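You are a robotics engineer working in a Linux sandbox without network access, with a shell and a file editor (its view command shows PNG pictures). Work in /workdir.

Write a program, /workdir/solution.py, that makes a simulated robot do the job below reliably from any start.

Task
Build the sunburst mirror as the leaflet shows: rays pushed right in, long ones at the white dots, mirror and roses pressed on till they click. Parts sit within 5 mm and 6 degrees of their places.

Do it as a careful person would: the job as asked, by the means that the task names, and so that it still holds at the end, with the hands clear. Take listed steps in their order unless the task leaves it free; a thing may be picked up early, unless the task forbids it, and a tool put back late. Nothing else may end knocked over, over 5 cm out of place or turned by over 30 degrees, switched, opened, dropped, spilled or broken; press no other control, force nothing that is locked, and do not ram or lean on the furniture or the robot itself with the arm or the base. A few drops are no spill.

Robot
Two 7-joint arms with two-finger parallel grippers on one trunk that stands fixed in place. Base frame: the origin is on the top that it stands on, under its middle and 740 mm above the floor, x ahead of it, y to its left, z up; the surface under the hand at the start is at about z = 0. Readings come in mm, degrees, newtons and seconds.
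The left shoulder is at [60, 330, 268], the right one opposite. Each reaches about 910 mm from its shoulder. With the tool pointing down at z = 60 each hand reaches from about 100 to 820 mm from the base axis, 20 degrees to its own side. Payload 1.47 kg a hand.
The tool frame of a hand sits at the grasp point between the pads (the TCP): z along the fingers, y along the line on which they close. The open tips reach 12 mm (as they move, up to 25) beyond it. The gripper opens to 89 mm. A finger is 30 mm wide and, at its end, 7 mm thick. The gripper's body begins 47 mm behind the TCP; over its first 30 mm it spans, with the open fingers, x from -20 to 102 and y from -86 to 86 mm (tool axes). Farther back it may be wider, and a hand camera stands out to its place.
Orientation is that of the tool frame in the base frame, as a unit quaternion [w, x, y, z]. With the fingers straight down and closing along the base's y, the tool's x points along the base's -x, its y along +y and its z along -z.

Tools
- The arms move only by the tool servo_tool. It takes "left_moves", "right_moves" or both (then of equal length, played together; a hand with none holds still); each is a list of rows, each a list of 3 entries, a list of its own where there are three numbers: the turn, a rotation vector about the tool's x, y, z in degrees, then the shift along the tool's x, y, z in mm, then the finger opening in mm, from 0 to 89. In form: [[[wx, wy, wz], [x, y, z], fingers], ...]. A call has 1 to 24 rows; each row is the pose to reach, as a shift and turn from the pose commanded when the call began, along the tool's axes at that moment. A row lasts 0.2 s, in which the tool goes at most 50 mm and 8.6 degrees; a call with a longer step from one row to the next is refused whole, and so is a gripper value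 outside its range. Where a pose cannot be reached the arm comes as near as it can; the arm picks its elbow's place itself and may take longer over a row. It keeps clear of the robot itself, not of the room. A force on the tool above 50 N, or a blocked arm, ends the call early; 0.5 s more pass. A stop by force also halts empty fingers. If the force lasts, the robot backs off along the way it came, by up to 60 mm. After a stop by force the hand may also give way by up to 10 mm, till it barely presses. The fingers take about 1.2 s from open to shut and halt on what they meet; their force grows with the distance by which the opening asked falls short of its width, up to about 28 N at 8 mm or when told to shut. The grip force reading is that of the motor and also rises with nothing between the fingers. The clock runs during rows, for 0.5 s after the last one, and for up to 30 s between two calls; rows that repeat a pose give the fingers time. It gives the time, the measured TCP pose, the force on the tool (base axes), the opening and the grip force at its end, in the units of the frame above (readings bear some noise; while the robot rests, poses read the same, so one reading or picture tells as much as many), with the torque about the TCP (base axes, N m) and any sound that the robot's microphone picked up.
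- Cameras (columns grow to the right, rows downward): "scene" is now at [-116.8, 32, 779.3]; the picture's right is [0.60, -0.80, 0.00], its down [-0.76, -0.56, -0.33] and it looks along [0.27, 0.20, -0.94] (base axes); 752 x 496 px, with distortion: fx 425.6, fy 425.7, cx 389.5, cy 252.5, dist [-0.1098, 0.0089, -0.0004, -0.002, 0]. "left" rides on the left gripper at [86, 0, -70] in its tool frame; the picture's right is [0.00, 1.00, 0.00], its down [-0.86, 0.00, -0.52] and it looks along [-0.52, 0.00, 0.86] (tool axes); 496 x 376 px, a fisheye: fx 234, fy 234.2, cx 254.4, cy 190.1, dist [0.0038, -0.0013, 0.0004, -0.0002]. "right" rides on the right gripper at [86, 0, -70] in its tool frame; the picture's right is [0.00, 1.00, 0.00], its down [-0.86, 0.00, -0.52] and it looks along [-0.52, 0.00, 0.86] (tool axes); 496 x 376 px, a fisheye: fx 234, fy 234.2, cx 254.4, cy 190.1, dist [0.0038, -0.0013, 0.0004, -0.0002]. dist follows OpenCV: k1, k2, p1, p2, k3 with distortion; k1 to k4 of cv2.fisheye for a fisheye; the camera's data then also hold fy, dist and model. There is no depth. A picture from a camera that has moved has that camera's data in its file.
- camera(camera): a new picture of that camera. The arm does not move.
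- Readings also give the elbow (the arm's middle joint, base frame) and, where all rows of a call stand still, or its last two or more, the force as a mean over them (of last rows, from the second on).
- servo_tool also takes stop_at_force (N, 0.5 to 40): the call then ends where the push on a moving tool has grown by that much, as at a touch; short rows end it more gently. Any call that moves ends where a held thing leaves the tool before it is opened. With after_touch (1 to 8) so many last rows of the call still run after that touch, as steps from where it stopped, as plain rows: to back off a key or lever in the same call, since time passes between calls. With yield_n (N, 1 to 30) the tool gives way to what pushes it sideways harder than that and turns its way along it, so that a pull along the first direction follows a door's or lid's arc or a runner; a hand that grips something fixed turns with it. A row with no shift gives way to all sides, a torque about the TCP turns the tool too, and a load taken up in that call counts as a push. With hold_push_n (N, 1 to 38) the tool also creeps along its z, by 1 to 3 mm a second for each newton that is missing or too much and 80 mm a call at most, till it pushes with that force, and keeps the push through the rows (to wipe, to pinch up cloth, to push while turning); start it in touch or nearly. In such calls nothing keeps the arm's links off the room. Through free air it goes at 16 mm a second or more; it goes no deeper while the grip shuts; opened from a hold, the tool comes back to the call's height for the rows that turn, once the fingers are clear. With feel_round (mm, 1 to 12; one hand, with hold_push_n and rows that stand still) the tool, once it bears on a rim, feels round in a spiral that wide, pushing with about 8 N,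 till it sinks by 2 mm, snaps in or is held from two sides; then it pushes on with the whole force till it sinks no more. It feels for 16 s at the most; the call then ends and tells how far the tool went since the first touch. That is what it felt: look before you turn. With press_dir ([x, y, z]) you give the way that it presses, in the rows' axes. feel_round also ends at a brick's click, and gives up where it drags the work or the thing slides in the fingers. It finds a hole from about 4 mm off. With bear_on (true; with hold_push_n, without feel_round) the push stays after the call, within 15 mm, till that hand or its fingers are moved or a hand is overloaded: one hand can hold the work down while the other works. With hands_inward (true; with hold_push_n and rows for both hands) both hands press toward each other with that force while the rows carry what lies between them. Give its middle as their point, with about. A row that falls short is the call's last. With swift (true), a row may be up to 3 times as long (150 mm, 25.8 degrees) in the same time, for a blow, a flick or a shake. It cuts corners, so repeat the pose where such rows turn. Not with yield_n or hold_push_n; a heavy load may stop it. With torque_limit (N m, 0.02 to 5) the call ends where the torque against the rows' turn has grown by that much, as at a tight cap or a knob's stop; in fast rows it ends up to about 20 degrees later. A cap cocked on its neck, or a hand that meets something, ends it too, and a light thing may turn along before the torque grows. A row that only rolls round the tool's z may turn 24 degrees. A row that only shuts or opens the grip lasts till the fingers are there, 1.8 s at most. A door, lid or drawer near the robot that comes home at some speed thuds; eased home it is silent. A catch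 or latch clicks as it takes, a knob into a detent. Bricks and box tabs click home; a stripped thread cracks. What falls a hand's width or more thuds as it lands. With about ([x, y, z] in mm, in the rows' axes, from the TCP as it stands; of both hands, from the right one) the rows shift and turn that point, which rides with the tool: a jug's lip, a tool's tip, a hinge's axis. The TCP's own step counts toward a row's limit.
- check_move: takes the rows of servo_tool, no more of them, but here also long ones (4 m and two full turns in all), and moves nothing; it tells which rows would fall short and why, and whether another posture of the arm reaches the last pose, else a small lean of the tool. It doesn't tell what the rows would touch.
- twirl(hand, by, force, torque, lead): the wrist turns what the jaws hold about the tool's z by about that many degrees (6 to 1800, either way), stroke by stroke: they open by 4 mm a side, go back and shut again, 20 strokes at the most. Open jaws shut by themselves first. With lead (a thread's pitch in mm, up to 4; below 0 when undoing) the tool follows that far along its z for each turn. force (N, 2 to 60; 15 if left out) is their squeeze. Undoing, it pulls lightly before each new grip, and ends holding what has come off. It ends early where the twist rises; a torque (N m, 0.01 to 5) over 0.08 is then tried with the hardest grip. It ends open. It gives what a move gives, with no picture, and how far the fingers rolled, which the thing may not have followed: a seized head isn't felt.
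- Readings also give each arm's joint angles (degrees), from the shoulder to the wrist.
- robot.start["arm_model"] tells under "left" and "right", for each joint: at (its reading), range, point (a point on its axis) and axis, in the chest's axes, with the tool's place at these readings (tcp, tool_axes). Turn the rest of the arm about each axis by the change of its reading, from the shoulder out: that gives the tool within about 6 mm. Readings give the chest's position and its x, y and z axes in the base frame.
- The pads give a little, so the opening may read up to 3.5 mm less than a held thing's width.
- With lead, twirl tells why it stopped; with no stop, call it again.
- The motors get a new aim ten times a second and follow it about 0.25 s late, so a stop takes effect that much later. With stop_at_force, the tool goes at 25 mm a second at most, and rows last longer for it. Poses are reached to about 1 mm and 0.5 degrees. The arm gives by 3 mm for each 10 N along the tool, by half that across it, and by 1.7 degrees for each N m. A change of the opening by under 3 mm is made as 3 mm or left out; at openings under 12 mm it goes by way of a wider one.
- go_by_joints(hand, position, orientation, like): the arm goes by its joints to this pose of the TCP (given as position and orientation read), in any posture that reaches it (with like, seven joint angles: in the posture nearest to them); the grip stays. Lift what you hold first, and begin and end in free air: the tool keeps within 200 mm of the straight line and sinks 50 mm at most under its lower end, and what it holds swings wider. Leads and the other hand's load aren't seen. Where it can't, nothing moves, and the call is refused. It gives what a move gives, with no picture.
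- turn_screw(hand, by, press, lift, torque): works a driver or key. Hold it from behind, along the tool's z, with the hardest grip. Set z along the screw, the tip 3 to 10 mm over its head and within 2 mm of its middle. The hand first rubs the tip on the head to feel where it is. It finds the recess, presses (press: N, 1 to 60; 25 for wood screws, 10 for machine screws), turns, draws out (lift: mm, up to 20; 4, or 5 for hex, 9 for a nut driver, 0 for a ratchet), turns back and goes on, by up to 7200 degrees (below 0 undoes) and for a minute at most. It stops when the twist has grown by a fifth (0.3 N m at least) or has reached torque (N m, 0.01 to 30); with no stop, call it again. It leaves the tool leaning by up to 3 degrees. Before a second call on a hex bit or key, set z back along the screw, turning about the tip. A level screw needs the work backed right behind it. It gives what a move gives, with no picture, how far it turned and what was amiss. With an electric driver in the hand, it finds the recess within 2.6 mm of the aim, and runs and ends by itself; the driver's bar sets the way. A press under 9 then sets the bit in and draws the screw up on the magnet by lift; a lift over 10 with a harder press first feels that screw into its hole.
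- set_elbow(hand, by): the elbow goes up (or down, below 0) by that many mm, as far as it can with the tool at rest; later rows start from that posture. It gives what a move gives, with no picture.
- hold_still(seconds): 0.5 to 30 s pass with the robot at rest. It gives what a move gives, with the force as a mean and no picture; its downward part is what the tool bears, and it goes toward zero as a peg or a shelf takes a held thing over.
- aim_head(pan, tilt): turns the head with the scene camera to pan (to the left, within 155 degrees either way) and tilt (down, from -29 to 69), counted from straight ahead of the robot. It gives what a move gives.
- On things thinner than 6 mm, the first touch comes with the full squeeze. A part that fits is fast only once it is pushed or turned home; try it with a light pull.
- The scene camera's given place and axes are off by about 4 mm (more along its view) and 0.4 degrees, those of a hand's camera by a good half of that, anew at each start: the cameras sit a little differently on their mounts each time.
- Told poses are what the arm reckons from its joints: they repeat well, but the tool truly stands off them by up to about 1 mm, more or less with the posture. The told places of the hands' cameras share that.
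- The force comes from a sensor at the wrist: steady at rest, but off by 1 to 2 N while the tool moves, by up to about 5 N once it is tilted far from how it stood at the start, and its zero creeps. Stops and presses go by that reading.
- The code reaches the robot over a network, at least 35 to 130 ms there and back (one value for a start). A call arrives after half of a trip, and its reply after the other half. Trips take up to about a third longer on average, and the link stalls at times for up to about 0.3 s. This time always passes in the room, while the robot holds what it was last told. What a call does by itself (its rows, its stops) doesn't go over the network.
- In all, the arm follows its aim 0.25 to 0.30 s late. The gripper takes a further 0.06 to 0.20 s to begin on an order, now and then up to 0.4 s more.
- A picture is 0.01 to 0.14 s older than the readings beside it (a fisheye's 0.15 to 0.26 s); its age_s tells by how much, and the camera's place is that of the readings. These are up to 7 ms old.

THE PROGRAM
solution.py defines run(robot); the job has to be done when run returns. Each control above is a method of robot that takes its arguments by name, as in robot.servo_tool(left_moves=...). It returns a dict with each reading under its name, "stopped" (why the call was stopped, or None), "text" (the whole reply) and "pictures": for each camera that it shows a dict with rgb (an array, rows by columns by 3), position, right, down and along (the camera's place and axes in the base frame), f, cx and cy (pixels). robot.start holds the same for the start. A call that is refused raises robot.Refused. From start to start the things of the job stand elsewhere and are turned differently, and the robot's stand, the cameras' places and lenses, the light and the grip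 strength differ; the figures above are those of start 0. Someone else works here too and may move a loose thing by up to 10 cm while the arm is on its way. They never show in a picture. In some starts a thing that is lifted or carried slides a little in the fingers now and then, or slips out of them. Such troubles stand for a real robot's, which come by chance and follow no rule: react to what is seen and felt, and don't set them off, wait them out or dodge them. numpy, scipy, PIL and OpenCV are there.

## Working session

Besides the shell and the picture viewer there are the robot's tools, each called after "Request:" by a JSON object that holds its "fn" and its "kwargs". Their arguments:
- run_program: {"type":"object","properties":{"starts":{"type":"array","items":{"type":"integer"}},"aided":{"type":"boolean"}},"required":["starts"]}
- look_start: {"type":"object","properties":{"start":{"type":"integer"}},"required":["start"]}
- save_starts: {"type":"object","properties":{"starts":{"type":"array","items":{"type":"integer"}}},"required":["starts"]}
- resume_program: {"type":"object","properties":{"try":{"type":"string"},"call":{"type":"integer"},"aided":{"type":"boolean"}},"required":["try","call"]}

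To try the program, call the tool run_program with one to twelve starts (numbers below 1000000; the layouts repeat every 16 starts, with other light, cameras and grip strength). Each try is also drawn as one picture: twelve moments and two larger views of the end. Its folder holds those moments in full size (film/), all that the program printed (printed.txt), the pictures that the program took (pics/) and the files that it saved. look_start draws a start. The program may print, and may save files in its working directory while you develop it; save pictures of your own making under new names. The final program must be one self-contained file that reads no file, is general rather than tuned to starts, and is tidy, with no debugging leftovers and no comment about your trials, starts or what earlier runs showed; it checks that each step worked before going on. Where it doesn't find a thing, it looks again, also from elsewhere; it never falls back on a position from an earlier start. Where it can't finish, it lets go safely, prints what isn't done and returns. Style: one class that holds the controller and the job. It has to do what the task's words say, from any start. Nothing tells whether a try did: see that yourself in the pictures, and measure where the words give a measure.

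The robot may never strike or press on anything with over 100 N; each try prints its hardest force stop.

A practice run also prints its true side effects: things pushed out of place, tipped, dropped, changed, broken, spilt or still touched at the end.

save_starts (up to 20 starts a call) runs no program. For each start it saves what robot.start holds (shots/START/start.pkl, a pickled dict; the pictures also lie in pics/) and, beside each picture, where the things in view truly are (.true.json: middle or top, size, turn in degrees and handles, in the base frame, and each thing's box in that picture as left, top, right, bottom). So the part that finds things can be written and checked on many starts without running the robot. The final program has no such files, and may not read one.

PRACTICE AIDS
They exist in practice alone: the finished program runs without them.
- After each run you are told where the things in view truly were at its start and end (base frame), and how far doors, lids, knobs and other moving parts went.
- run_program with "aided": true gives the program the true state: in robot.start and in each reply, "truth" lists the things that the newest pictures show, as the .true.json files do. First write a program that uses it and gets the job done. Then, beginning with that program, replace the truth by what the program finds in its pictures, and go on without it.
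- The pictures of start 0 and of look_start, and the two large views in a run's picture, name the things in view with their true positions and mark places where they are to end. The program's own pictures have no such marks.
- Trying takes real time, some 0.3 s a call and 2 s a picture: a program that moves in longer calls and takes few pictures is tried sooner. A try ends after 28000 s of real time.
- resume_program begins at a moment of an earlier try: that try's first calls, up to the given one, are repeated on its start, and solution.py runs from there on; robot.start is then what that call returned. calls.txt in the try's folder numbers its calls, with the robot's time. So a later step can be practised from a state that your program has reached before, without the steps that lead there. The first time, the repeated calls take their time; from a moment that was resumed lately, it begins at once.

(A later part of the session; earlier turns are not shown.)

```bash
cd /workdir && cat src/20_vision.py
```

```text
# ---------------------------------------------------------------- pictures

def ramp(values, none, full):
    return np.clip((values - none) / (full - none), 0, 1)


def blur(image, sigma):
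    return cv2.GaussianBlur(image.astype(np.float32), (0, 0), sigma)


def read_picture(picture):
    """A picture's camera, and maps from 0 to 1 of the kit's colours, judged against the table's."""
    left, _, right = np.linalg.svd(np.array([picture["right"], picture["down"], picture["along"]]).T)
    levels = np.log(blur(picture["rgb"], 0.7) + 8)
    light, red, blue = levels[..., 1], levels[..., 0] - levels[..., 1], levels[..., 2] - levels[..., 1]
    cloth = (red + blue > 0.2) & (np.abs(red - blue) < 0.2) & (light > 4)
    if cloth.sum() > 2000:
        red, blue = red - np.median(red[cloth]) + 0.14, blue - np.median(blue[cloth]) + 0.16
        light = light - np.median(light[cloth])
    else:
        light = light - 4.8
    neutral = ramp(red + blue, 0.2, 0.12) * ramp(blue, -0.3, -0.2)
    return Record(
        eye=np.array(picture["position"], float), axes=left @ right, fisheye=picture["model"] == "fisheye",
        focal=np.array([picture["f"], picture["fy"]]), middle=np.array([picture["cx"], picture["cy"]]),
        dist=np.array(picture["dist"], float), rgb=picture["rgb"], light=light,
        lit=(ndimage.minimum_filter(light, 5) > -2.1).astype(np.float32),
        table=ramp(red + blue, 0.13, 0.21) * ramp(red, 0.32, 0.26) * ramp(light, -1.5, -1.2),
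        yellow=-blue, gold=ramp(blue, -0.25, -0.5) * ramp(red, 0.02, 0.1),
        pink=ramp(red, 0.5, 0.66) * ramp(blue, -0.05, 0.05),
        rose=ramp(red, 0.22, 0.32) * ramp(red, 0.72, 0.62) * ramp(blue, -0.16, -0.06) * ramp(light, 0.2, 0),
        green=ramp(red, 0.04, -0.08) * ramp(blue, -0.08, -0.2),
        dark=neutral * ramp(light, 0.15, -0.1), white=neutral * ramp(light, 0.05, 0.35))


def project(view, points):
    """Pixels of points; far off the picture for those that the lens doesn't see."""
    x, y, z = np.moveaxis((points - view.eye) @ view.axes, -1, 0)
    k, off_axis = view.dist, np.hypot(x, y) + 1e-9
    angle = np.arctan2(off_axis, z)
    if view.fisheye:
        scale = angle * np.polyval([*k[3::-1], 1], angle ** 2) / off_axis
        u, v = x * scale, y * scale
    else:
        x, y = x / np.maximum(z, 1), y / np.maximum(z, 1)
        r2 = x * x + y * y
        scale = 1 + r2 * (k[0] + r2 * (k[1] + r2 * k[4]))
        u = x * scale + 2 * k[2] * x * y + k[3] * (r2 + 2 * x * x)
        v = y * scale + 2 * k[3] * x * y + k[2] * (r2 + 2 * y * y)
    pixels = np.stack([u, v], -1) * view.focal + view.middle
    return np.where((angle < (1.05 if view.fisheye else 0.9))[..., None], pixels, -999.0)


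def sample(view, image, points):
    """An image's values where it shows these points, zero where it doesn't."""
    pixels = project(view, points)
    return ndimage.map_coordinates(image, [pixels[..., 1], pixels[..., 0]], order=1, output=np.float32)


def along_sight(view, point, z):
    """The point at height z that the camera sees in line with the given one."""
    return view.eye + (point - view.eye) * (z - view.eye[2]) / (point[2] - view.eye[2])


def level_grid(centre, half, step):
    """Points at the centre's height that cover a rectangle round it."""
    x, y = (np.arange(-(h // step), h // step + 1) * step for h in np.broadcast_to(half, 2))
    return centre + np.stack(np.meshgrid(x, y, [0.0], indexing="ij"), -1)[:, :, 0]


def peaks(score, grid, least, size, most=40):
    """The places of a score map's local maxima, the best first."""
    rows, columns = np.nonzero((score == ndimage.maximum_filter(score, size)) & (score > least))
    return [grid[rows[i], columns[i]] for i in np.argsort(-score[rows, columns])[:most]]


def ring_mean(image, step, inner, outer):
    distance = norm(level_grid(np.zeros(3), outer, step))
    kernel = ((distance >= inner) & (distance <= outer)).astype(np.float32)
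    return cv2.filter2D(image, -1, kernel / kernel.sum(), borderType=cv2.BORDER_CONSTANT)


def find_table(views):
    """The table's rectangle, with a map of where any camera saw its bare top."""
    grid = level_grid(np.array([100.0, 0, 0]), (800, 1300), 4.0)
    bare = np.any([sample(view, ndimage.grey_opening(view.table, 5), grid) > 0.5 for view in views], 0)
    labels, _ = ndimage.label(ndimage.binary_opening(bare, iterations=4))
    top = labels == np.bincount(labels[labels > 0]).argmax()
    yaw = wrap(cv2.minAreaRect(grid[top][:, :2].astype(np.float32))[2], 90)
    low, high = np.percentile(grid[top] @ turn(2, yaw), [0.5, 99.5], axis=0)
    return Record(centre=turn(2, yaw) @ (low + high) / 2, half=(high - low)[:2] / 2, yaw=yaw,
                  grid=grid, bare=bare.astype(np.float32))


def bare_at(table, points):
    cells = (points - table.grid[0, 0])[..., :2] / 4.0
    return ndimage.map_coordinates(table.bare, np.moveaxis(cells, -1, 0), order=1)


def find_leaflet(table):
    """The middle of the leaflet's front foot and the way to its back, from the table it covers."""
    half = LEAFLET.width / 2
    edge = [((0, side, 0), (1, 0, 0)) for side in np.linspace(25 - half, half - 25, 20)]
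    edge += [((far, end * half, 0), (0, -end, 0)) for far in np.linspace(25, 125, 6) for end in (1, -1)]
    places, inward = np.array(edge).transpose(1, 0, 2)

    def best_fit(feet, yaws, gaps):
        gaps, fits = np.concatenate([gaps, np.negative(gaps)]), []
        for yaw in yaws:
            probes = (places + gaps[:, None, None] * inward) @ turn(2, yaw).T
            score = -2 * (bare_at(table, feet[:, None, None] + probes).mean(2) * np.sign(gaps)).mean(1)
            fits.append(Record(score=score.max(), foot=feet[score.argmax()], yaw=yaw))
        return max(fits, key=lambda fit: fit.score)

    covered = ring_mean((1 - table.bare) * (table_inset(table, table.grid) > 0), 4.0, 0, 90)
    middle = np.median(table.grid[covered > 0.95 * covered.max()], 0)
    back = turn(2, table.yaw)[:, table.half.argmin()]
    back = back * np.sign(back @ (middle - table.centre))
    rough = best_fit(level_grid(middle - back * LEAFLET.depth / 2, 140, 10.0).reshape(-1, 3),
                     yaw_of(back) + np.arange(-40, 41, 4), [8, 16, 24])
    leaflet = best_fit(level_grid(rough.foot, 24, 2.0).reshape(-1, 3), rough.yaw + np.arange(-4, 4.1, 0.5), [2, 6])
    leaflet.to_wall = back
    return leaflet


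def find_tall_things(views, table, leaflet, slabs):
    """Middles and radii of other things on the table. Glass shows as table that is nowhere plain."""
    grid = table.grid[::2, ::2]
    standing = (table_inset(table, grid) > 50) & (leaflet_distance(leaflet, grid) > 110)
    standing &= slab_distance(slabs, grid) > 110
    for view in views:
        rough = blur(np.abs(blur(view.light, 0.8) - blur(view.light, 2.5)), 2)
        if (view.table > 0.5).sum() > 2000:
            plain = (view.table > 0.5) & (rough < 1.5 * np.median(rough[view.table > 0.5]) + 0.001)
            plain = ndimage.binary_erosion(plain, iterations=4).astype(np.float32)
            for z in (0, 20, 45, 70):
                standing &= sample(view, plain, grid + z * UP) < 0.5
    labels, count = ndimage.label(ndimage.binary_opening(standing))
    blobs = [grid[labels == label] for label in range(1, count + 1)]
    return [(blob.mean(0), np.clip(8 * np.sqrt(len(blob) / np.pi) + 15, 55, 90))
            for blob in blobs if len(blob) >= 12]


def open_grid(view, scene, z):
    """Points over the table at height z, and which of them the view shows clear of the leaflet."""
    grid = level_grid(at_height(scene.table.centre, z), np.abs(turn(2, scene.table.yaw)[:2, :2]) @ scene.table.half + 60, 2.0)
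    coarse = grid[::4, ::4]
    seen = (sample(view, view.lit, coarse) > 0.9) & (norm(coarse - view.eye) < 2.8 * view.focal[0])
    seen &= norm(coarse - view.eye) < 1.9 * (view.eye[2] - z)
    for height in np.arange(z, min(LEAFLET.height, view.eye[2]), 16):
        share = (height - z) / (view.eye[2] - z)
        seen &= leaflet_distance(scene.leaflet, coarse + share * (view.eye - coarse)) > 8
    return grid, seen.repeat(4, 0).repeat(4, 1)[:grid.shape[0], :grid.shape[1]]


def sighting(view, kind, at, score, **more):
    """A part as one view shows it; nearer views tell its place better."""
    return Record(kind=kind, at=at, score=score * (1 if view.fisheye else 0.4), weight=score / norm(at - view.eye) ** 2, **more)


def spot_rays(view, scene, kind):
    """Rays, each as its tip and the way to its head: a head's colour with a gold rod of the right length."""
    ray = RAYS[kind]
    grid, seen = open_grid(view, scene, 15.0)
    colour = getattr(view, ray.colour)
    gold, ways = blur(view.gold, 0.6), heading(np.arange(0, 360, 1.5))[:, None]
    across = np.cross(ways, UP)
    rod = ways * np.linspace(ray.head_at - ray.rod + 6, ray.head_at - 10, 24)[:, None]
    beyond = ways * np.array([-28, -24, -20, -16, *(ray.head_at + np.array([14, 18, 22, 26]))])[:, None]
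    heads = sample(view, colour, grid)
    found = []
    for head in peaks((ring_mean(heads, 2.0, 0, 7) - 0.7 * ring_mean(heads, 2.0, 14, 18)) * seen, grid, 0.25, 7):
        along = sample(view, gold, head + rod)
        beside = np.mean([sample(view, gold, head + rod + side * across) for side in (11, -11)], (0, 2))
        ends = sample(view, gold, head + beyond).reshape(-1, 2, 4).mean(2).max(1)
        fit = along.reshape(-1, 3, 8).mean(2).min(1) - beside - ends - sample(view, view.gold, head[None])
        if kind == "short":
            fit -= sample(view, view.pink, head + beyond).max(1)
        best = fit.argmax()
        if fit[best] > 0.35:
            near = np.clip(fit - 0.8 * fit[best], 0, None) * (ways[:, 0] @ ways[best, 0] > 0.98)
            way = heading(yaw_of(near @ ways[:, 0]))
            found.append(sighting(view, kind, head + ray.head_at * way, fit[best], axis=-way))
    return found


def spot_roses(view, scene):
    grid, seen = open_grid(view, scene, 19.0)
    petals = sample(view, view.rose, grid)
    score = ring_mean(petals - 3 * sample(view, view.pink, grid), 2.0, 0, 16) - ring_mean(petals, 2.0, 24, 30)
    score *= seen & (table_inset(scene.table, grid) > 0)
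    return [sighting(view, "rose", at_height(at, 0), 1.0, yaw=0.0) for at in peaks(score, grid, 0.4, 15)]


def spot_mirror(view, scene):
    """The mirror: a disc that hides the table, with gold on its rim and none inside."""
    grid, seen = open_grid(view, scene, 5.0)
    gold, table = sample(view, view.gold, grid), sample(view, view.table, grid)
    score = ring_mean(table, 2.0, 34, 40) - 2 * ring_mean(table, 2.0, 0, 29)
    score -= 3 * ring_mean(gold + sample(view, view.rose, grid), 2.0, 0, 18)
    score *= seen & (ring_mean(gold, 2.0, 23, 31) > 0.03) & (table_inset(scene.table, grid) > 0)
    return [sighting(view, "mirror", at_height(at, 0), 1.0, yaw=0.0) for at in peaks(score, grid, 0.55, 21)]


def spot_hub(view, scene):
    """The hub: a dark disc with six bright dots. Its yaw is that of a dot."""
    grid, seen = open_grid(view, scene, DOT_Z)
    light = sample(view, view.light, grid)
    dark = sample(view, view.dark * view.lit, grid)
    dots = np.clip(blur(light, 1) - ndimage.grey_opening(blur(light, 1), 7), 0, 0.5) * 2
    dots = ndimage.maximum_filter(dots * (1 - ring_mean(sample(view, view.gold, grid), 2.0, 0, 5)), 2)
    likely = seen & (ring_mean(dark, 2.0, 34, 64) > 0.4) & (table_inset(scene.table, grid) > 0)
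    cells = np.argwhere(likely & (ring_mean(sample(view, view.table, grid), 2.0, 34, 62) < 0.1))
    if not len(cells):
        return []
    yaws = np.arange(0, 360, 2.0)
    ring = cells[:, None] + 31 + np.rint(heading(yaws)[:, :2] * DOT_RING / 2).astype(int)
    round_ring = np.pad(dots, 31)[ring[..., 0], ring[..., 1]].reshape(-1, 6, 30)
    score = np.sort(round_ring, 1)[:, 1:4].mean(1) - round_ring.mean((1, 2))[:, None]
    cell, turned = np.unravel_index(score.argmax(), score.shape)
    if score[cell, turned] < 0.3:
        return []
    return [sighting(view, "hub", at_height(grid[tuple(cells[cell])], 0), score[cell, turned], yaw=yaws[turned])]


def spot(view, scene, kind):
    if kind in RAYS:
        return spot_rays(view, scene, kind)
    return {"hub": spot_hub, "mirror": spot_mirror, "rose": spot_roses}[kind](view, scene)


def merge_sightings(sightings):
    """One record for each part, the best attested first."""
    parts = []
    for seen in sorted(sightings, key=lambda seen: -seen.weight):
        same = [part for part in parts if norm((middle_of(part) - middle_of(seen))[:2]) < 22]
        if same:
            same[0].score += seen.score
        else:
            parts.append(Record(**vars(seen)))
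    return sorted(parts, key=lambda part: -part.score)


def find_dots(view, hub):
    """The white dots of a roughly known hub: their angles on the hub, and where they are seen."""
    angles, places = [], []
    for angle in range(0, 360, 60):
        grid = level_grid(hub.at + DOT_RING * heading(hub.yaw + angle) + DOT_Z * UP, 12, 0.4)
        light = np.exp(2.2 * sample(view, view.light, grid))
        contrast = ring_mean(light, 0.4, 0, 3.2) / (ring_mean(light, 0.4, 4.8, 6) + 1e-3)
        dot = grid.reshape(-1, 3)[(contrast * (norm(grid - grid.mean((0, 1))) < 5.5)).argmax()]
        for _ in range(3):
            distance = norm(grid - dot)
            bright, dim = np.median(light[distance < 2.5]), np.median(light[(distance > 5.5) & (distance < 7)])
            weight = ramp((light - dim) / max(bright - dim, 1e-3), 0.25, 0.55) * (distance < 5.6)
            dot = np.tensordot(weight + 1e-9, grid, 2) / (weight + 1e-9).sum()
        spread = np.linalg.eigvalsh(np.cov((grid - dot).reshape(-1, 3)[:, :2].T, aweights=weight.ravel() + 1e-9))
        if bright > 1.8 * dim and 1.8 < spread[0] and spread[1] < min(8, 2.2 * spread[0]):
            angles.append(angle)
            places.append(dot)
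    return np.array(angles, float), np.reshape(places, (-1, 3))


def measure_hub(view, scene, yaw_near):
    """The hub's exact place from its dots, or None. Its yaw is that of the dot nearest to the yaw given."""
    for hub in spot_hub(view, scene):
        angles, dots = find_dots(view, hub)
        while len(dots) >= 3:
            model = np.c_[np.ones(len(dots)), np.exp(1j * np.radians(angles))]
            centre, spoke = np.linalg.lstsq(model, dots @ (1, 1j, 0), rcond=None)[0]
            misfit = np.abs(model @ (centre, spoke) - dots @ (1, 1j, 0))
            if misfit.max() < min(2 * np.median(misfit) + 0.4, 2.0):
                yaw = yaw_near + wrap(np.angle(spoke, deg=True) - yaw_near, 60)
                return Record(kind="hub", at=np.array([centre.real, centre.imag, 0]), yaw=yaw, pixels=project(view, dots),
                              angles=angles + np.angle(spoke, deg=True) - yaw, scale=abs(spoke) / DOT_RING, misfit=misfit.max())
            angles, dots = angles[misfit < misfit.max()], dots[misfit < misfit.max()]
    return None


def pegs_lie_between(view, hub):
    """Whether the rose pegs stand at the other three dots than the hub's yaw says."""
    pegs = hub.at + PEG_RING * heading(hub.yaw + np.arange(0, 360, 60)) + (PEG_TOP - 2) * UP
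    wood = np.maximum(ramp(view.yellow, 0, 0.3), view.rose)
    seen = sample(view, wood, pegs[:, None, None] + level_grid(np.zeros(3), 2, 1.0)).mean((1, 2))
    return np.median(seen[1::2]) > np.median(seen[::2]) + 0.15


def remount(view, mount):
    """The view with its camera shifted (mm) and turned (degrees) along the camera's own axes."""
    return Record(**{**vars(view), "eye": view.eye + view.axes @ mount[:3],
                     "axes": view.axes @ Rotation.from_rotvec(mount[3:], degrees=True).as_matrix()})


def fit_mount(views, hubs):
    """How a hand's camera truly sits: the shift and turn under which all its views of the hub agree."""
    def misfit(guess):
        errors = [guess[:3] / (2.5, 2.5, 5), guess[3:6] / 0.3, guess[9:] / 0.3]
        for view, hub, wobble in zip(views, hubs, guess[9:].reshape(-1, 3)):
            dots = at_height(guess[6:8], DOT_Z) + wobble + DOT_RING * heading(guess[8] + hub.angles)
            errors.append((project(remount(view, guess[:6]), dots) - hub.pixels).ravel() / 0.3)
        return np.concatenate(errors)

    start = np.concatenate([np.zeros(6), hubs[0].at[:2], [hubs[0].yaw], np.zeros(3 * len(views))])
    return least_squares(misfit, start, loss="soft_l1", f_scale=2.0).x[:6]


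def falling_edge(stations, values, level):
    """Where the values first sink below the level, or None if they start there or never do."""
    first = np.argmax(values < level)
    if first == 0:
        return None
    return np.interp(level, values[[first, first - 1]], stations[[first, first - 1]])


def rod_end(view, start, way, reach):
    """How far from a point on a gold rod its gold ends in the given direction, or None."""
    stations = np.arange(0, reach, 0.25)
    across = np.cross(way, start - view.eye)
    line = start + stations[:, None] * way
    tint = np.mean([sample(view, view.yellow, line + side * across / norm(across)) for side in (-1.5, 0, 1.5)], 0)
    rod = np.median(tint[:24])
    end = falling_edge(stations, tint, 0.6 * rod) if rod > 0.3 else None
    if end is None or end > reach - 4:
        return None
    beyond = np.median(tint[(stations > end + 1.5) & (stations < end + 4)])
    near = stations > end - 3
    return falling_edge(stations[near], tint[near], (rod + beyond) / 2) or end


def centre_on_rod(view, part, first):
    """The ray moved sideways onto the gold of its rod from that far along it on, or None."""
    stations, sides = np.arange(first, RAYS[part.kind].rod - 5, 2.0), np.arange(-11, 11.1, 0.5)
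    for _ in range(2):
        across = heading(yaw_of(part.axis) + 90)
        gold = sample(view, view.gold, part.at + stations[:, None, None] * part.axis + sides[:, None] * across)
        middle = gold @ sides / (gold.sum(1) + 1e-6)
        stray = (gold * (np.abs(sides - middle[:, None]) > 6.5)).sum(1)
        clean = (gold.sum(1) > 7) & (stray < 0.12 * gold.sum(1))
        if clean.sum() < 0.3 * len(stations):
            return None
        offset, slope = least_squares(lambda line: line[0] + line[1] * stations[clean] - middle[clean],
                                      [0, 0], loss="soft_l1", f_scale=0.3).x
        axis = part.axis + slope * across
        part = Record(kind=part.kind, at=part.at + offset * across, axis=axis / norm(axis))
    return part


def tip_shift(view, part):
    """How much farther along its axis the ray's tip is seen than it should be, or None."""
    end = rod_end(view, part.at + 20 * part.axis, -part.axis, 44)
    return None if end is None else 20 - end


def head_shift(view, part):
    """How much farther along its axis the ray's head is seen than it should be, or None."""
    ray = RAYS[part.kind]
    head = part.at + ray.head_at * part.axis
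    if part.kind == "short":
        end = rod_end(view, part.at + (ray.rod - 20) * part.axis, part.axis, 54)
        lean = (view.eye - head) @ part.axis / norm(view.eye - head)
        lean = lean / np.sqrt(1 - lean ** 2)
        hidden = ray.head_radius * np.hypot(1, lean) if lean > 0.58 else 6.9 + ROD_RADIUS * lean
        return None if end is None else ray.rod - 20 + end + hidden - ray.head_at
    grid = head + level_grid(np.zeros(3), (44, 12), 0.5) @ turn(2, yaw_of(part.axis)).T
    pink = sample(view, view.pink, grid)
    return (np.tensordot(pink, grid, 2) / pink.sum() - head) @ part.axis if pink.sum() / 4 > 150 else None


def measure_ray(view, seen):
    """A loose ray's exact place. Its seeming length tells a rack's height from the table's."""
    ray, seen = RAYS[seen.kind], centre_on_rod(view, seen, 10)
    shifts = (tip_shift(view, seen), head_shift(view, seen)) if seen else [None]
    if None in shifts:
        return None
    ends = seen.at + shifts[0] * seen.axis, seen.at + (ray.head_at + shifts[1]) * seen.axis
    lies = []
    for heights in ((RACK_Z, RACK_Z), (ROD_RADIUS, ray.head_radius)):
        tip, head = (along_sight(view, end, z) for end, z in zip(ends, heights))
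        lies.append(Record(kind=seen.kind, at=tip, axis=(head - tip) / norm(head - tip),
                           misfit=norm(head - tip) - ray.head_at))
    return min(lies, key=lambda lie: abs(lie.misfit))


def measure_round(view, seen):
    """The exact place of the mirror or a rose: the middle of its outline."""
    image, z, reach = (1 - view.table, 5.0, 35) if seen.kind == "mirror" else (view.rose, 20.0, 23)
    centre = seen.at + z * UP
    for _ in range(4):
        grid = level_grid(centre, reach, 0.5)
        weight = sample(view, image, grid) * (norm(grid - centre) < reach) + 1e-9
        centre = np.tensordot(weight, grid, 2) / weight.sum()
    return Record(kind=seen.kind, at=centre - z * UP, yaw=0.0)


def find_racks(table, rays):
    """For each kind of ray that lies side by side, the rails of its rack as slabs."""
    rails = {}
    for kind, shape in RAYS.items():
        own = [ray for ray in rays if ray.kind == kind]
        rows = [[other for other in own if other.axis @ ray.axis > 0.99 and abs((other.at - ray.at) @ ray.axis) < 22
                 and norm(other.at - ray.at) < 5.5 * RACK_PITCH] for ray in own]
        row = max(rows, key=len, default=[])
        if len(row) < 3:
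            continue
        axis = heading(yaw_of(np.mean([ray.axis for ray in row], 0)))
        across = np.cross(UP, axis)
        places = np.array([ray.at @ across for ray in row])
        gaps = 5 - round(np.ptp(places) / RACK_PITCH)
        start = axis * np.median([ray.at @ axis for ray in row]) + across * (places.min() + places.max()) / 2
        lines = start + np.multiply.outer(shape.rails, axis)[:, None] + np.linspace(-114, 114, 40)[:, None] * across
        lines = min((lines + (gap - gaps / 2) * RACK_PITCH * across for gap in range(max(gaps, 0) + 1)),
                    key=lambda moved: bare_at(table, moved).mean())
        rails[kind] = [(line[0, :2], line[-1, :2], 7.0, RACK_Z) for line in lines]
        rails[kind] += [(*lines[:, end, :2], 7.0, 6.0) for end in (0, -1)]
    return rails


def in_clear_view(view, point):
    """Whether a hand's camera sees the point steeply from above, well clear of the fingers."""
    right, down, along = (point - view.eye) @ view.axes / norm(point - view.eye)
    return -0.9 < down / along < 0.12 and abs(right) < 0.6 and (view.eye - point)[2] > 0.82 * norm(view.eye - point)


def measure_gap(view, seat):
    """How far the ray at this seat stands out; zero for a mirror or rose on its peg; None for no part."""
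    if seat.kind == "rose":
        return 0.0 if sample(view, view.rose, level_grid(seat.at + 20 * UP, 9, 1.0)).mean() > 0.5 else None
    if seat.kind == "mirror":
        return 0.0 if sample(view, view.gold, seat.at + 9 * UP + 26.5 * heading(np.arange(360))).mean() > 0.4 else None
    ray = RAYS[seat.kind]
    lying = Record(kind=seat.kind, at=seat.at, axis=seat.axis + (ray.head_radius - HOLE_Z) / ray.head_at * UP)
    lying = centre_on_rod(view, lying, HUB_RADIUS - HOLE_BOTTOM + 10)
    return head_shift(view, lying) if lying and norm(lying.at - seat.at) < 4 else None
```

```bash
cd /workdir && sed -n 1,400p src/30_class.py
```

```text
class SunburstBuilder:
    """The controller and the job. A step that doesn't work raises RuntimeError and is tried anew."""

    def __init__(self, robot):
        self.robot = robot
        self.state = dict(robot.start)
        self.random = np.random.default_rng(1)
        self.opening = dict.fromkeys(HANDS, 89.0)
        self.aim = {hand: self.position(hand) for hand in HANDS}
        self.light_opening = dict.fromkeys(HANDS, 2 * ROD_RADIUS)
        self.mounts = {}
        self.uncalibrated = list(HANDS)
        self.stages_begun = [STAGES[0]]
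        self.scene = None
        self.hub = None
        self.site = None
        self.loose = []
        self.held = None
        self.clicked = False
        self.places = [Record(kind=kind, angle=angle, filled=False, home=False, gap=0.0)
                       for kind, angles in (("long", range(0, 360, 60)), ("short", range(30, 360, 60)),
                                            ("mirror", [0]), ("rose", range(0, 360, 120))) for angle in angles]

    # ------------------------------------------------------------ readings and plain moves

    def drive(self, hand, aim, control, /, **arguments):
        """Runs a control that takes a tool to aim and keeps its readings. Tells whether it ended at a touch."""
        self.state = getattr(self.robot, control)(**arguments)
        stopped, short = bool(self.state["stopped"]), "out of reach" in self.state["text"]
        self.aim[hand] = self.position(hand) if stopped or short else aim
        heard = [line for line in self.state["text"].splitlines() if line.startswith("heard")]
        self.clicked |= any("snap" in line or "click" in line for line in heard)
        if self.held and not self.grips(self.held.hand):
            kind, self.held = self.held.part.kind, None
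            raise RuntimeError(f"a part ({kind}) slipped out of the fingers")
        if stopped and "stop_at_force" not in arguments or short and norm(self.position(hand) - aim) > 3:
            raise RuntimeError(f"the {hand} arm did not get there")
        return stopped

    def position(self, hand):
        return np.array(self.state[f"{hand}_position"], float)

    def axes(self, hand):
        return Rotation.from_quat(np.roll(self.state[f"{hand}_orientation"], -1)).as_matrix()

    def joints(self, hand):
        return np.array(self.state[f"{hand}_joint angles"], float)

    def width(self, hand):
        return self.state[f"{hand}_grip_width"]

    def force(self, hand):
        return np.array(self.state.get(f"{hand}_mean force", self.state[f"{hand}_ft_force"]), float)

    def grips(self, hand):
        return self.width(hand) > 3 and self.state[f"{hand}_grip_force"] > 3

    def move(self, hand, *points, axes=None, pace=25.0, rest=0, **options):
        """Takes the tool straight through these points, at most pace mm a row, and rests for some rows."""
        start, start_axes = self.aim[hand], self.axes(hand)
        twist = Rotation.from_matrix(start_axes.T @ (start_axes if axes is None else axes)).as_rotvec(degrees=True)
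        legs = list(zip([start, *points], points))
        pace = max(pace, sum(norm(end - begin) for begin, end in legs) / (24 - rest - len(legs)))
        track = [point for begin, end in legs
                 for point in np.linspace(begin, end, int(max(norm(end - begin) / pace, norm(twist) / 8)) + 2)[1:]]
        rows = [[(twist * (i + 1) / len(track)).tolist(), ((point - start) @ start_axes).tolist(), self.opening[hand]]
                for i, point in enumerate(track)]
        return self.drive(hand, points[-1], "servo_tool", **{f"{hand}_moves": rows + rows[-1:] * rest}, **options)

    def feel(self, hand, point):
        """Takes the tool gently to a point close by and gives the force on it at rest."""
        self.move(hand, point, pace=3, rest=3)
        return self.force(hand)

    def set_fingers(self, hand, opening):
        if opening != self.opening[hand]:
            self.opening[hand] = float(opening)
            self.move(hand, self.aim[hand])

    def look(self, camera):
        view = read_picture(self.robot.camera(camera=camera)["pictures"][camera])
        return remount(view, self.mounts.get(camera, np.zeros(6)))

    # ------------------------------------------------------------ what stands where

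    def seated(self, place, hub=None):
        """The part that belongs at this place of the hub, as it sits there."""
        hub = hub or self.hub
        way = heading(hub.yaw + place.angle)
        if place.kind in RAYS:
            return Record(kind=place.kind, at=hub.at + HOLE_BOTTOM * way + HOLE_Z * UP, axis=way)
        return Record(kind=place.kind, at=hub.at + PEG_RING * way * (place.kind == "rose") + HUB_TOP * UP,
                      yaw=hub.yaw + place.angle)

    def fixed_slabs(self):
        feet = [(np.zeros(2), np.zeros(2), 52.0, 40.0)]
        for base in SHOULDER.values():
            feet += [(base[:2], base[:2], 64.0, 14.0), (base[:2], base[:2] - (75, 0), 24.0, 70.0)]
        return sum(self.scene.racks.values(), feet)

    def slabs(self, without=None):
        """Outlines of all that stands low on the table."""
        parts = [self.hub, *self.loose, *(self.seated(place) for place in self.places if place.filled and place is not without)]
        slabs = [slab for part in parts if part is not without for slab in outline(part)]
        if without is not self.hub:
            pegs = self.hub.at + PEG_RING * heading(self.hub.yaw + np.arange(0, 360, 60))
            slabs += [(peg[:2], peg[:2], 3.0, PEG_TOP) for peg in pegs]
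        return slabs + self.fixed_slabs()

    def free_room(self, slabs):
        """A function that tells how far points on the table are from these slabs and all tall things."""
        table = self.scene.table
        grid = table.grid[::2, ::2]
        tall = [(at[:2], at[:2], radius + 60, 0) for at, radius in self.scene.tall]
        room = np.min([slab_distance(slabs + tall, grid), leaflet_distance(self.scene.leaflet, grid), self.to_wall(grid)], 0)
        return lambda points: ndimage.map_coordinates(room, np.moveaxis((points - grid[0, 0])[..., :2] / 8, -1, 0), order=1)

    def to_wall(self, points):
        return self.scene.table.half.min() - (points - self.scene.table.centre) @ self.scene.leaflet.to_wall

    def clearances(self, hand, joints, balls, other_joints=PARKED):
        """For each posture, the mm to spare toward the arm itself, other tall things, leaflet, wall and ground."""
        other = HANDS[hand == "left"]
        other_balls = arm_balls(other, 89)
        things = [ball for capsule in MAST_CAPSULES for ball in capsule_balls(*capsule)]
        things += [ball for at, radius in self.scene.tall for ball in capsule_balls(at, at + 170 * UP, radius)]
        things += [(*at_height(SHOULDER[hand] - (70, 0, 0), 40), 30)]
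        things = np.vstack([things, np.c_[place_balls(other, other_joints, other_balls)[0], other_balls.radius + 22]])
        centres = place_balls(hand, joints, balls)
        near, far, moving = balls.link <= 3, balls.link >= 4, balls.link >= 1
        apart = balls.link[far] - balls.link[near, None]
        needed = balls.radius[near, None] + (balls.radius + balls.own_gap)[far]
        needed = needed + 21 * ((apart == 3) & (balls.link[far] == 4)) - 1000 * (apart < 3) - 1000 * ((apart == 3) & (balls.link[far] > 4))
        own = (all_distances(centres[:, near], centres[:, far]) - needed).min((1, 2))
        centres, size, arm = centres[:, moving], (balls.radius + balls.gap)[moving], balls.gap[moving] > 10
        ground = np.interp(table_inset(self.scene.table, centres), [-260, -110], [300, 25])
        return np.stack([own, ((all_distances(centres, things[:, :3]) - things[:, 3]).min(2) - size).min(1),
                         (leaflet_distance(self.scene.leaflet, centres) - size).min(1),
                         (self.to_wall(centres) - size).min(1), 3 * (centres[..., 2] - size - ground)[:, arm].min(1),
                         2 * joint_room(np.atleast_2d(joints))], 1)

    # ------------------------------------------------------------ planning and travelling

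    def plan_reach(self, hand, path, axes, balls):
        """The best posture at the path's end from which the tool can move all along the path, or None."""
        joints = inverse_kinematics(hand, path[0], axes)
        spare = np.full((len(joints), 6), 1000.0)
        for i, point in enumerate(path):
            if i and len(joints):
                joints = follow(hand, follow(hand, joints, (path[i - 1] + point) / 2, axes), point, axes)
            if not len(joints):
                return None
            spare = np.minimum(spare, self.clearances(hand, joints, balls))
            cost = 30 * np.exp(-np.maximum(spare, 0) / 16).sum(1) + 0.03 * np.abs(joints[:, [2, 4]]).sum(1)
            cost += 0.015 * np.abs(joints - self.joints(hand)).sum(1) + 20 * (joints[:, 5] < 0)
            keep = [k for k in np.argsort(cost) if spare[k].min() > 0][:12]
            joints, spare, cost = joints[keep], spare[keep], cost[keep]
        return Record(hand=hand, joints=joints[0], cost=cost[0], path=path, axes=axes) if len(joints) else None

    def plan_grasp(self, hand, part, style, slabs, hub=None):
        """A plan to take a part or to put it there; with a hub, to fit it after a look at that hub."""
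        pose = grasp_pose(part, style)
        if pose is None:
            return None
        position, axes = pose
        opening = KIT[part.kind].width + 10 if hub else KIT[part.kind].opening
        gap = finger_gap(slabs, position, axes, opening)
        if gap < 1:
            return None
        path = [position, position + 12 * UP - 62 * axes[:, 2]]
        if hub:
            out = position + 28 * part.axis if part.kind in RAYS else position
            sight = axes @ (-0.26, 0, 0.97)
            eye = hub.at + HUB_TOP * UP + sight * (position[2] + 135) / sight[2]
            path = [position, out, out + 76 * UP, eye - axes @ CAMERA_AT]
        load = part_balls(part)
        load[:, :3] = (load[:, :3] - position) @ axes
        plan = self.plan_reach(hand, path, axes, arm_balls(hand, opening if hub else max(opening, 44), load))
        if plan:
            plan.style, plan.cost = style, plan.cost + style.cost + 25 * np.exp(-gap / 3)
        return plan

    def plan_grasps(self, part, slabs, hands=HANDS, hub=None, plain=True):
        """The best plan for each hand and family of grasps that is worth having."""
        plans = {}
        for hand in hands:
            for style in grasp_styles(part.kind):
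                key = hand, style.family if plain else None
                if (style.plain or not plain) and (key not in plans or style.cost + 8 < plans[key].cost):
                    plan = self.plan_grasp(hand, part, style, slabs, hub)
                    if plan and (key not in plans or plan.cost < plans[key].cost):
                        plans[key] = plan
        return plans

    def plan_route(self, hand, goal, direct):
        """Postures that lead to the goal with all clear between them, a load kept low and over the table."""
        start, other = self.joints(hand), self.joints(HANDS[hand == "left"])
        load = self.held.balls if self.held and self.held.hand == hand else ()
        balls = arm_balls(hand, max(self.width(hand), self.opening[hand]), load)

        def spare(joints, ceiling):
            centres = place_balls(hand, joints, balls)
            limits = [(centres[..., 2] - balls.radius)[:, balls.link == 6].min(1) - SAFE_Z + 15]
            if len(load):
                middle = centres[:, -len(load):].mean(1)
                limits += [ceiling - middle[:, 2], table_inset(self.scene.table, middle) / 3]
            return np.column_stack([self.clearances(hand, joints, balls, other), *limits])

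        for spread, margin, ceiling in ((0, 15, 170), (20, 15, 170), (40, 15, 220), (60, 8, 400), (80, 2, 900), (80, 0, 900)):
            ends = spare(np.array([start, goal]), ceiling)

            def clear(joints):
                away = np.abs(joints[:, None] - [start, goal]).max(2)
                wanted = np.minimum(margin, (ends - 3 + 0.15 * away[..., None]).min(1))
                return (spare(joints, ceiling) >= wanted).all(1)

            nodes = np.array([start, goal])
            if spread:
                vias = start + self.random.uniform(-0.1, 1.1, (900, 1)) * (goal - start) + self.random.normal(0, spread, (900, 7))
                vias[::3] = np.where(self.random.random((300, 7)) < 0.5, start, goal) + self.random.normal(0, spread / 4, (300, 7))
                origins, frames = forward_kinematics(hand, vias[:600])
                level = np.c_[origins[:, -1, :2], self.random.uniform(115, min(ceiling, 450), 600)]
                vias[:600] = follow(hand, vias[:600], level, tool_down(yaw_of(frames[:, -1, :, 0])))
                nodes = np.vstack([nodes, self.random.permutation(vias[clear(vias)])[:160]])
            lengths = norm(nodes[:, None] - nodes) + 30
            lengths[0, 1] = lengths[1, 0] = lengths[0, 1] if direct else np.inf
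            checked = set()
            for _ in range(700):
                before = dijkstra(lengths, indices=1, return_predecessors=True)[1]
                route = [0]
                while route[-1] != 1 and before[0] >= 0:
                    route.append(before[route[-1]])
                if len(route) == 1:
                    break
                for a, b in (leg for leg in zip(route, route[1:]) if leg not in checked):
                    if not clear(np.linspace(nodes[a], nodes[b], int(lengths[a, b] / 4))).all():
                        lengths[a, b] = lengths[b, a] = np.inf
                        break
                    checked.add((a, b))
                else:
                    return nodes[route[1:]]
        raise RuntimeError(f"the {hand} arm has no clear way")

    def swing(self, hand, goal):
        """Turns the joints straight to the goal, in pieces short enough for go_by_joints."""
        start = self.joints(hand)
        origins, frames = forward_kinematics(hand, np.linspace(start, goal, 15))
        track = origins[:, -1]
        if segment_distance(track, track[0], track[-1]).max() > 120 or track[:, 2].min() < track[[0, -1], 2].min() - 30:
            self.swing(hand, (start + goal) / 2)
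            self.swing(hand, goal)
        else:
            self.drive(hand, track[-1], "go_by_joints", hand=hand, position=track[-1].tolist(), like=goal.tolist(),
                       orientation=np.roll(Rotation.from_matrix(frames[-1, -1]).as_quat(), 1).tolist())

    def travel(self, hand, goal):
        """Brings an arm into a posture, after the other has made room; by a detour if a way is refused."""
        other = HANDS[hand == "left"]
        if goal is not PARKED and norm(self.position(other) - forward_kinematics(other, PARKED)[0][0, -1]) > 10:
            self.travel(other, PARKED)
        for attempt in range(5):
            try:
                for via in self.plan_route(hand, goal, direct=not attempt):
                    self.swing(hand, via)
                return
            except self.robot.Refused:
                continue
        raise RuntimeError(f"all ways of the {hand} arm were refused")

    def view_from_above(self, target, height, hands, yaw, sight):
        """A hand's picture from that height, with the target along sight in the tool's axes; or None."""
        plans = []
        for lean in (0, 20, 40):
            for hand in hands:
                outward = turn(2, yaw_of(target - SHOULDER[hand]))
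                for spin in range(-180, 180, 30):
                    axes = outward @ turn(1, -lean) @ outward.T @ tool_down(yaw + spin)
                    eye = target + axes @ sight * height / min(axes[2] @ sight, -0.7)
                    plan = self.plan_reach(hand, [eye - axes @ CAMERA_AT], axes, arm_balls(hand, 89))
                    if plan and plan.path[0][2] > SAFE_Z + 45 and axes[2] @ sight < -0.65:
                        plan.cost += 0.3 * abs(spin)
                        plans.append(plan)
            if plans:
                plan = min(plans, key=lambda plan: plan.cost)
                self.travel(plan.hand, plan.joints)
                self.set_fingers(plan.hand, 89)
                return self.look(plan.hand)
        return None

    # ------------------------------------------------------------ finding things

    def survey(self, offset):
        """Pictures of the whole table from both hands, held high, and from the head."""
        views = []
        for hand in HANDS:
            for azimuth in np.arange(-135, 40, 42) + offset:
                posture = SURVEYING + azimuth * np.eye(7)[0]
                (self.travel if self.scene else self.swing)(hand, posture)
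                self.set_fingers(hand, 89)
                views.append(self.look(hand))
            (self.travel if self.scene else self.swing)(hand, PARKED)
        for pan in (-75, 0, 75):
            self.robot.aim_head(pan=pan + 2 * offset, tilt=68)
            views.append(self.look("scene"))
        return views

    def explore(self):
        """Finds the table, the leaflet, the parts, their racks and whatever else stands about."""
        for hand in () if self.scene else HANDS:
            self.move(hand, at_height(self.position(hand), 400), pace=40)
            self.swing(hand, PARKED)
        views = self.survey(self.random.uniform(-14, 14) if self.scene else 0)
        table = find_table(views)
        self.scene = self.scene or Record(racks={}, tall=[])
        self.scene.table, self.scene.leaflet = table, find_leaflet(table)
        hubs = self.search(views, "hub", 1)
        if not hubs:
            raise RuntimeError("the hub was not found")
        if self.hub:
            hubs[0].yaw = self.hub.yaw + wrap(hubs[0].yaw - self.hub.yaw, 60)
        self.hub = hubs[0]
        if any(place.filled for place in self.places):
            self.inspect(self.places)
        self.loose = [part for kind in STAGES for part in self.search(
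            views, kind, sum(place.kind == kind and not place.filled for place in self.places))]
        self.scene.racks.update(find_racks(table, self.loose))
        self.scene.tall = find_tall_things(views, table, self.scene.leaflet, self.slabs())

    def search(self, views, kind, count):
        """So many loose parts of a kind. While any is missing, more views are added from elsewhere."""
        while True:
            parts = merge_sightings([seen for view in views[:count * len(views)] for seen in spot(view, self.scene, kind)
                                     if not any(self.is_fitted(view, seen, place) for place in self.places)])
            if len(parts) >= count or len(views) > 30:
                return parts[:count]
            views += self.survey(self.random.uniform(-21, 21))

    def is_fitted(self, view, seen, place):
        """Whether a sighting is of the part that sits at this place of the hub."""
        if not place.filled or place.kind != seen.kind:
            return False
        part = self.seated(place)
        if seen.kind in RAYS:
            return seen.axis @ part.axis > 0.98 and norm((seen.at - part.at - place.gap * part.axis)[:2]) < 24
        return norm((along_sight(view, part.at + 19 * UP, 19) - seen.at)[:2]) < 24

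    def calibrate(self, hand):
        """Finds how this hand's camera sits on its mount, from views all round the hub."""
        views, hubs = [], []
        for yaw, height, aside in ((-135, 170, 0.0), (-45, 260, 0.3), (45, 170, 0.0), (135, 260, -0.3), (135, 170, 0.3)):
            view = self.view_from_above(self.hub.at + HUB_TOP * UP, height, [hand], yaw_of(self.hub.at - SHOULDER[hand]) + yaw, (-0.4, aside, 0.92))
            hub = view and measure_hub(view, self.scene, self.hub.yaw)
            if hub:
                if hubs and norm(hub.at - hubs[0].at) > 15:
                    raise RuntimeError("the hub has moved")
                views.append(view)
                hubs.append(hub)
        if len(views) >= 3:
            self.mounts[hand] = fit_mount(views, hubs)
            self.see_hub(remount(views[-1], self.mounts[hand]))

    def see_hub(self, view):
        """Takes the hub's exact place from a view, and tells how far its rim has moved."""
        hub = measure_hub(view, self.scene, self.hub.yaw)
        if not hub:
            raise RuntimeError("the hub is not where it was")
        if not self.held and pegs_lie_between(view, hub):
            hub.yaw += 60
        moved = norm(hub.at - self.hub.at) + abs(np.radians(hub.yaw - self.hub.yaw)) * HUB_RADIUS
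        self.hub.at, self.hub.yaw = hub.at, hub.yaw
        return moved

    def see_part(self, view, part):
        """Takes a loose part's exact place from a view, and tells how far it has moved."""
        if part is self.hub:
            return self.see_hub(view)
        seen = min(spot(view, self.scene, part.kind), key=lambda seen: norm(middle_of(seen) - middle_of(part)), default=None)
        if seen and norm((middle_of(seen) - middle_of(part))[:2]) < 24:
            seen = measure_ray(view, seen) if part.kind in RAYS else measure_round(view, seen)
            if seen:
                moved = max(norm(seen.at - part.at), norm(middle_of(seen) - middle_of(part)))
                vars(part).update(vars(seen))
                return moved
        raise RuntimeError(f"a part ({part.kind}) is not where it was")

    # ------------------------------------------------------------ choosing where to work

    def awkwardness(self, hand, points):
        """A quick guess at the cost of working at these points with the fingers down."""
        reach = norm((points - SHOULDER[hand])[..., :2])
        tall = np.min([leaflet_distance(self.scene.leaflet, points) + 35, self.to_wall(points),
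                       segment_distance(points[..., :2], np.array([-75, 0]), np.array([60, 0])) - 30,
                       norm((points - SHOULDER[HANDS[hand == "left"]])[..., :2]) - 90], 0)
        return np.interp(reach, [110, 150, 260, 620, 720, 780], [200, 35, 0, 0, 30, 200]) + np.interp(tall, [35, 70, 140], [200, 25, 0])

    def star_slabs(self, hub):
        """The ground that the rays and the fingers pass over on their way into a hub."""
        slabs = outline(hub)
```

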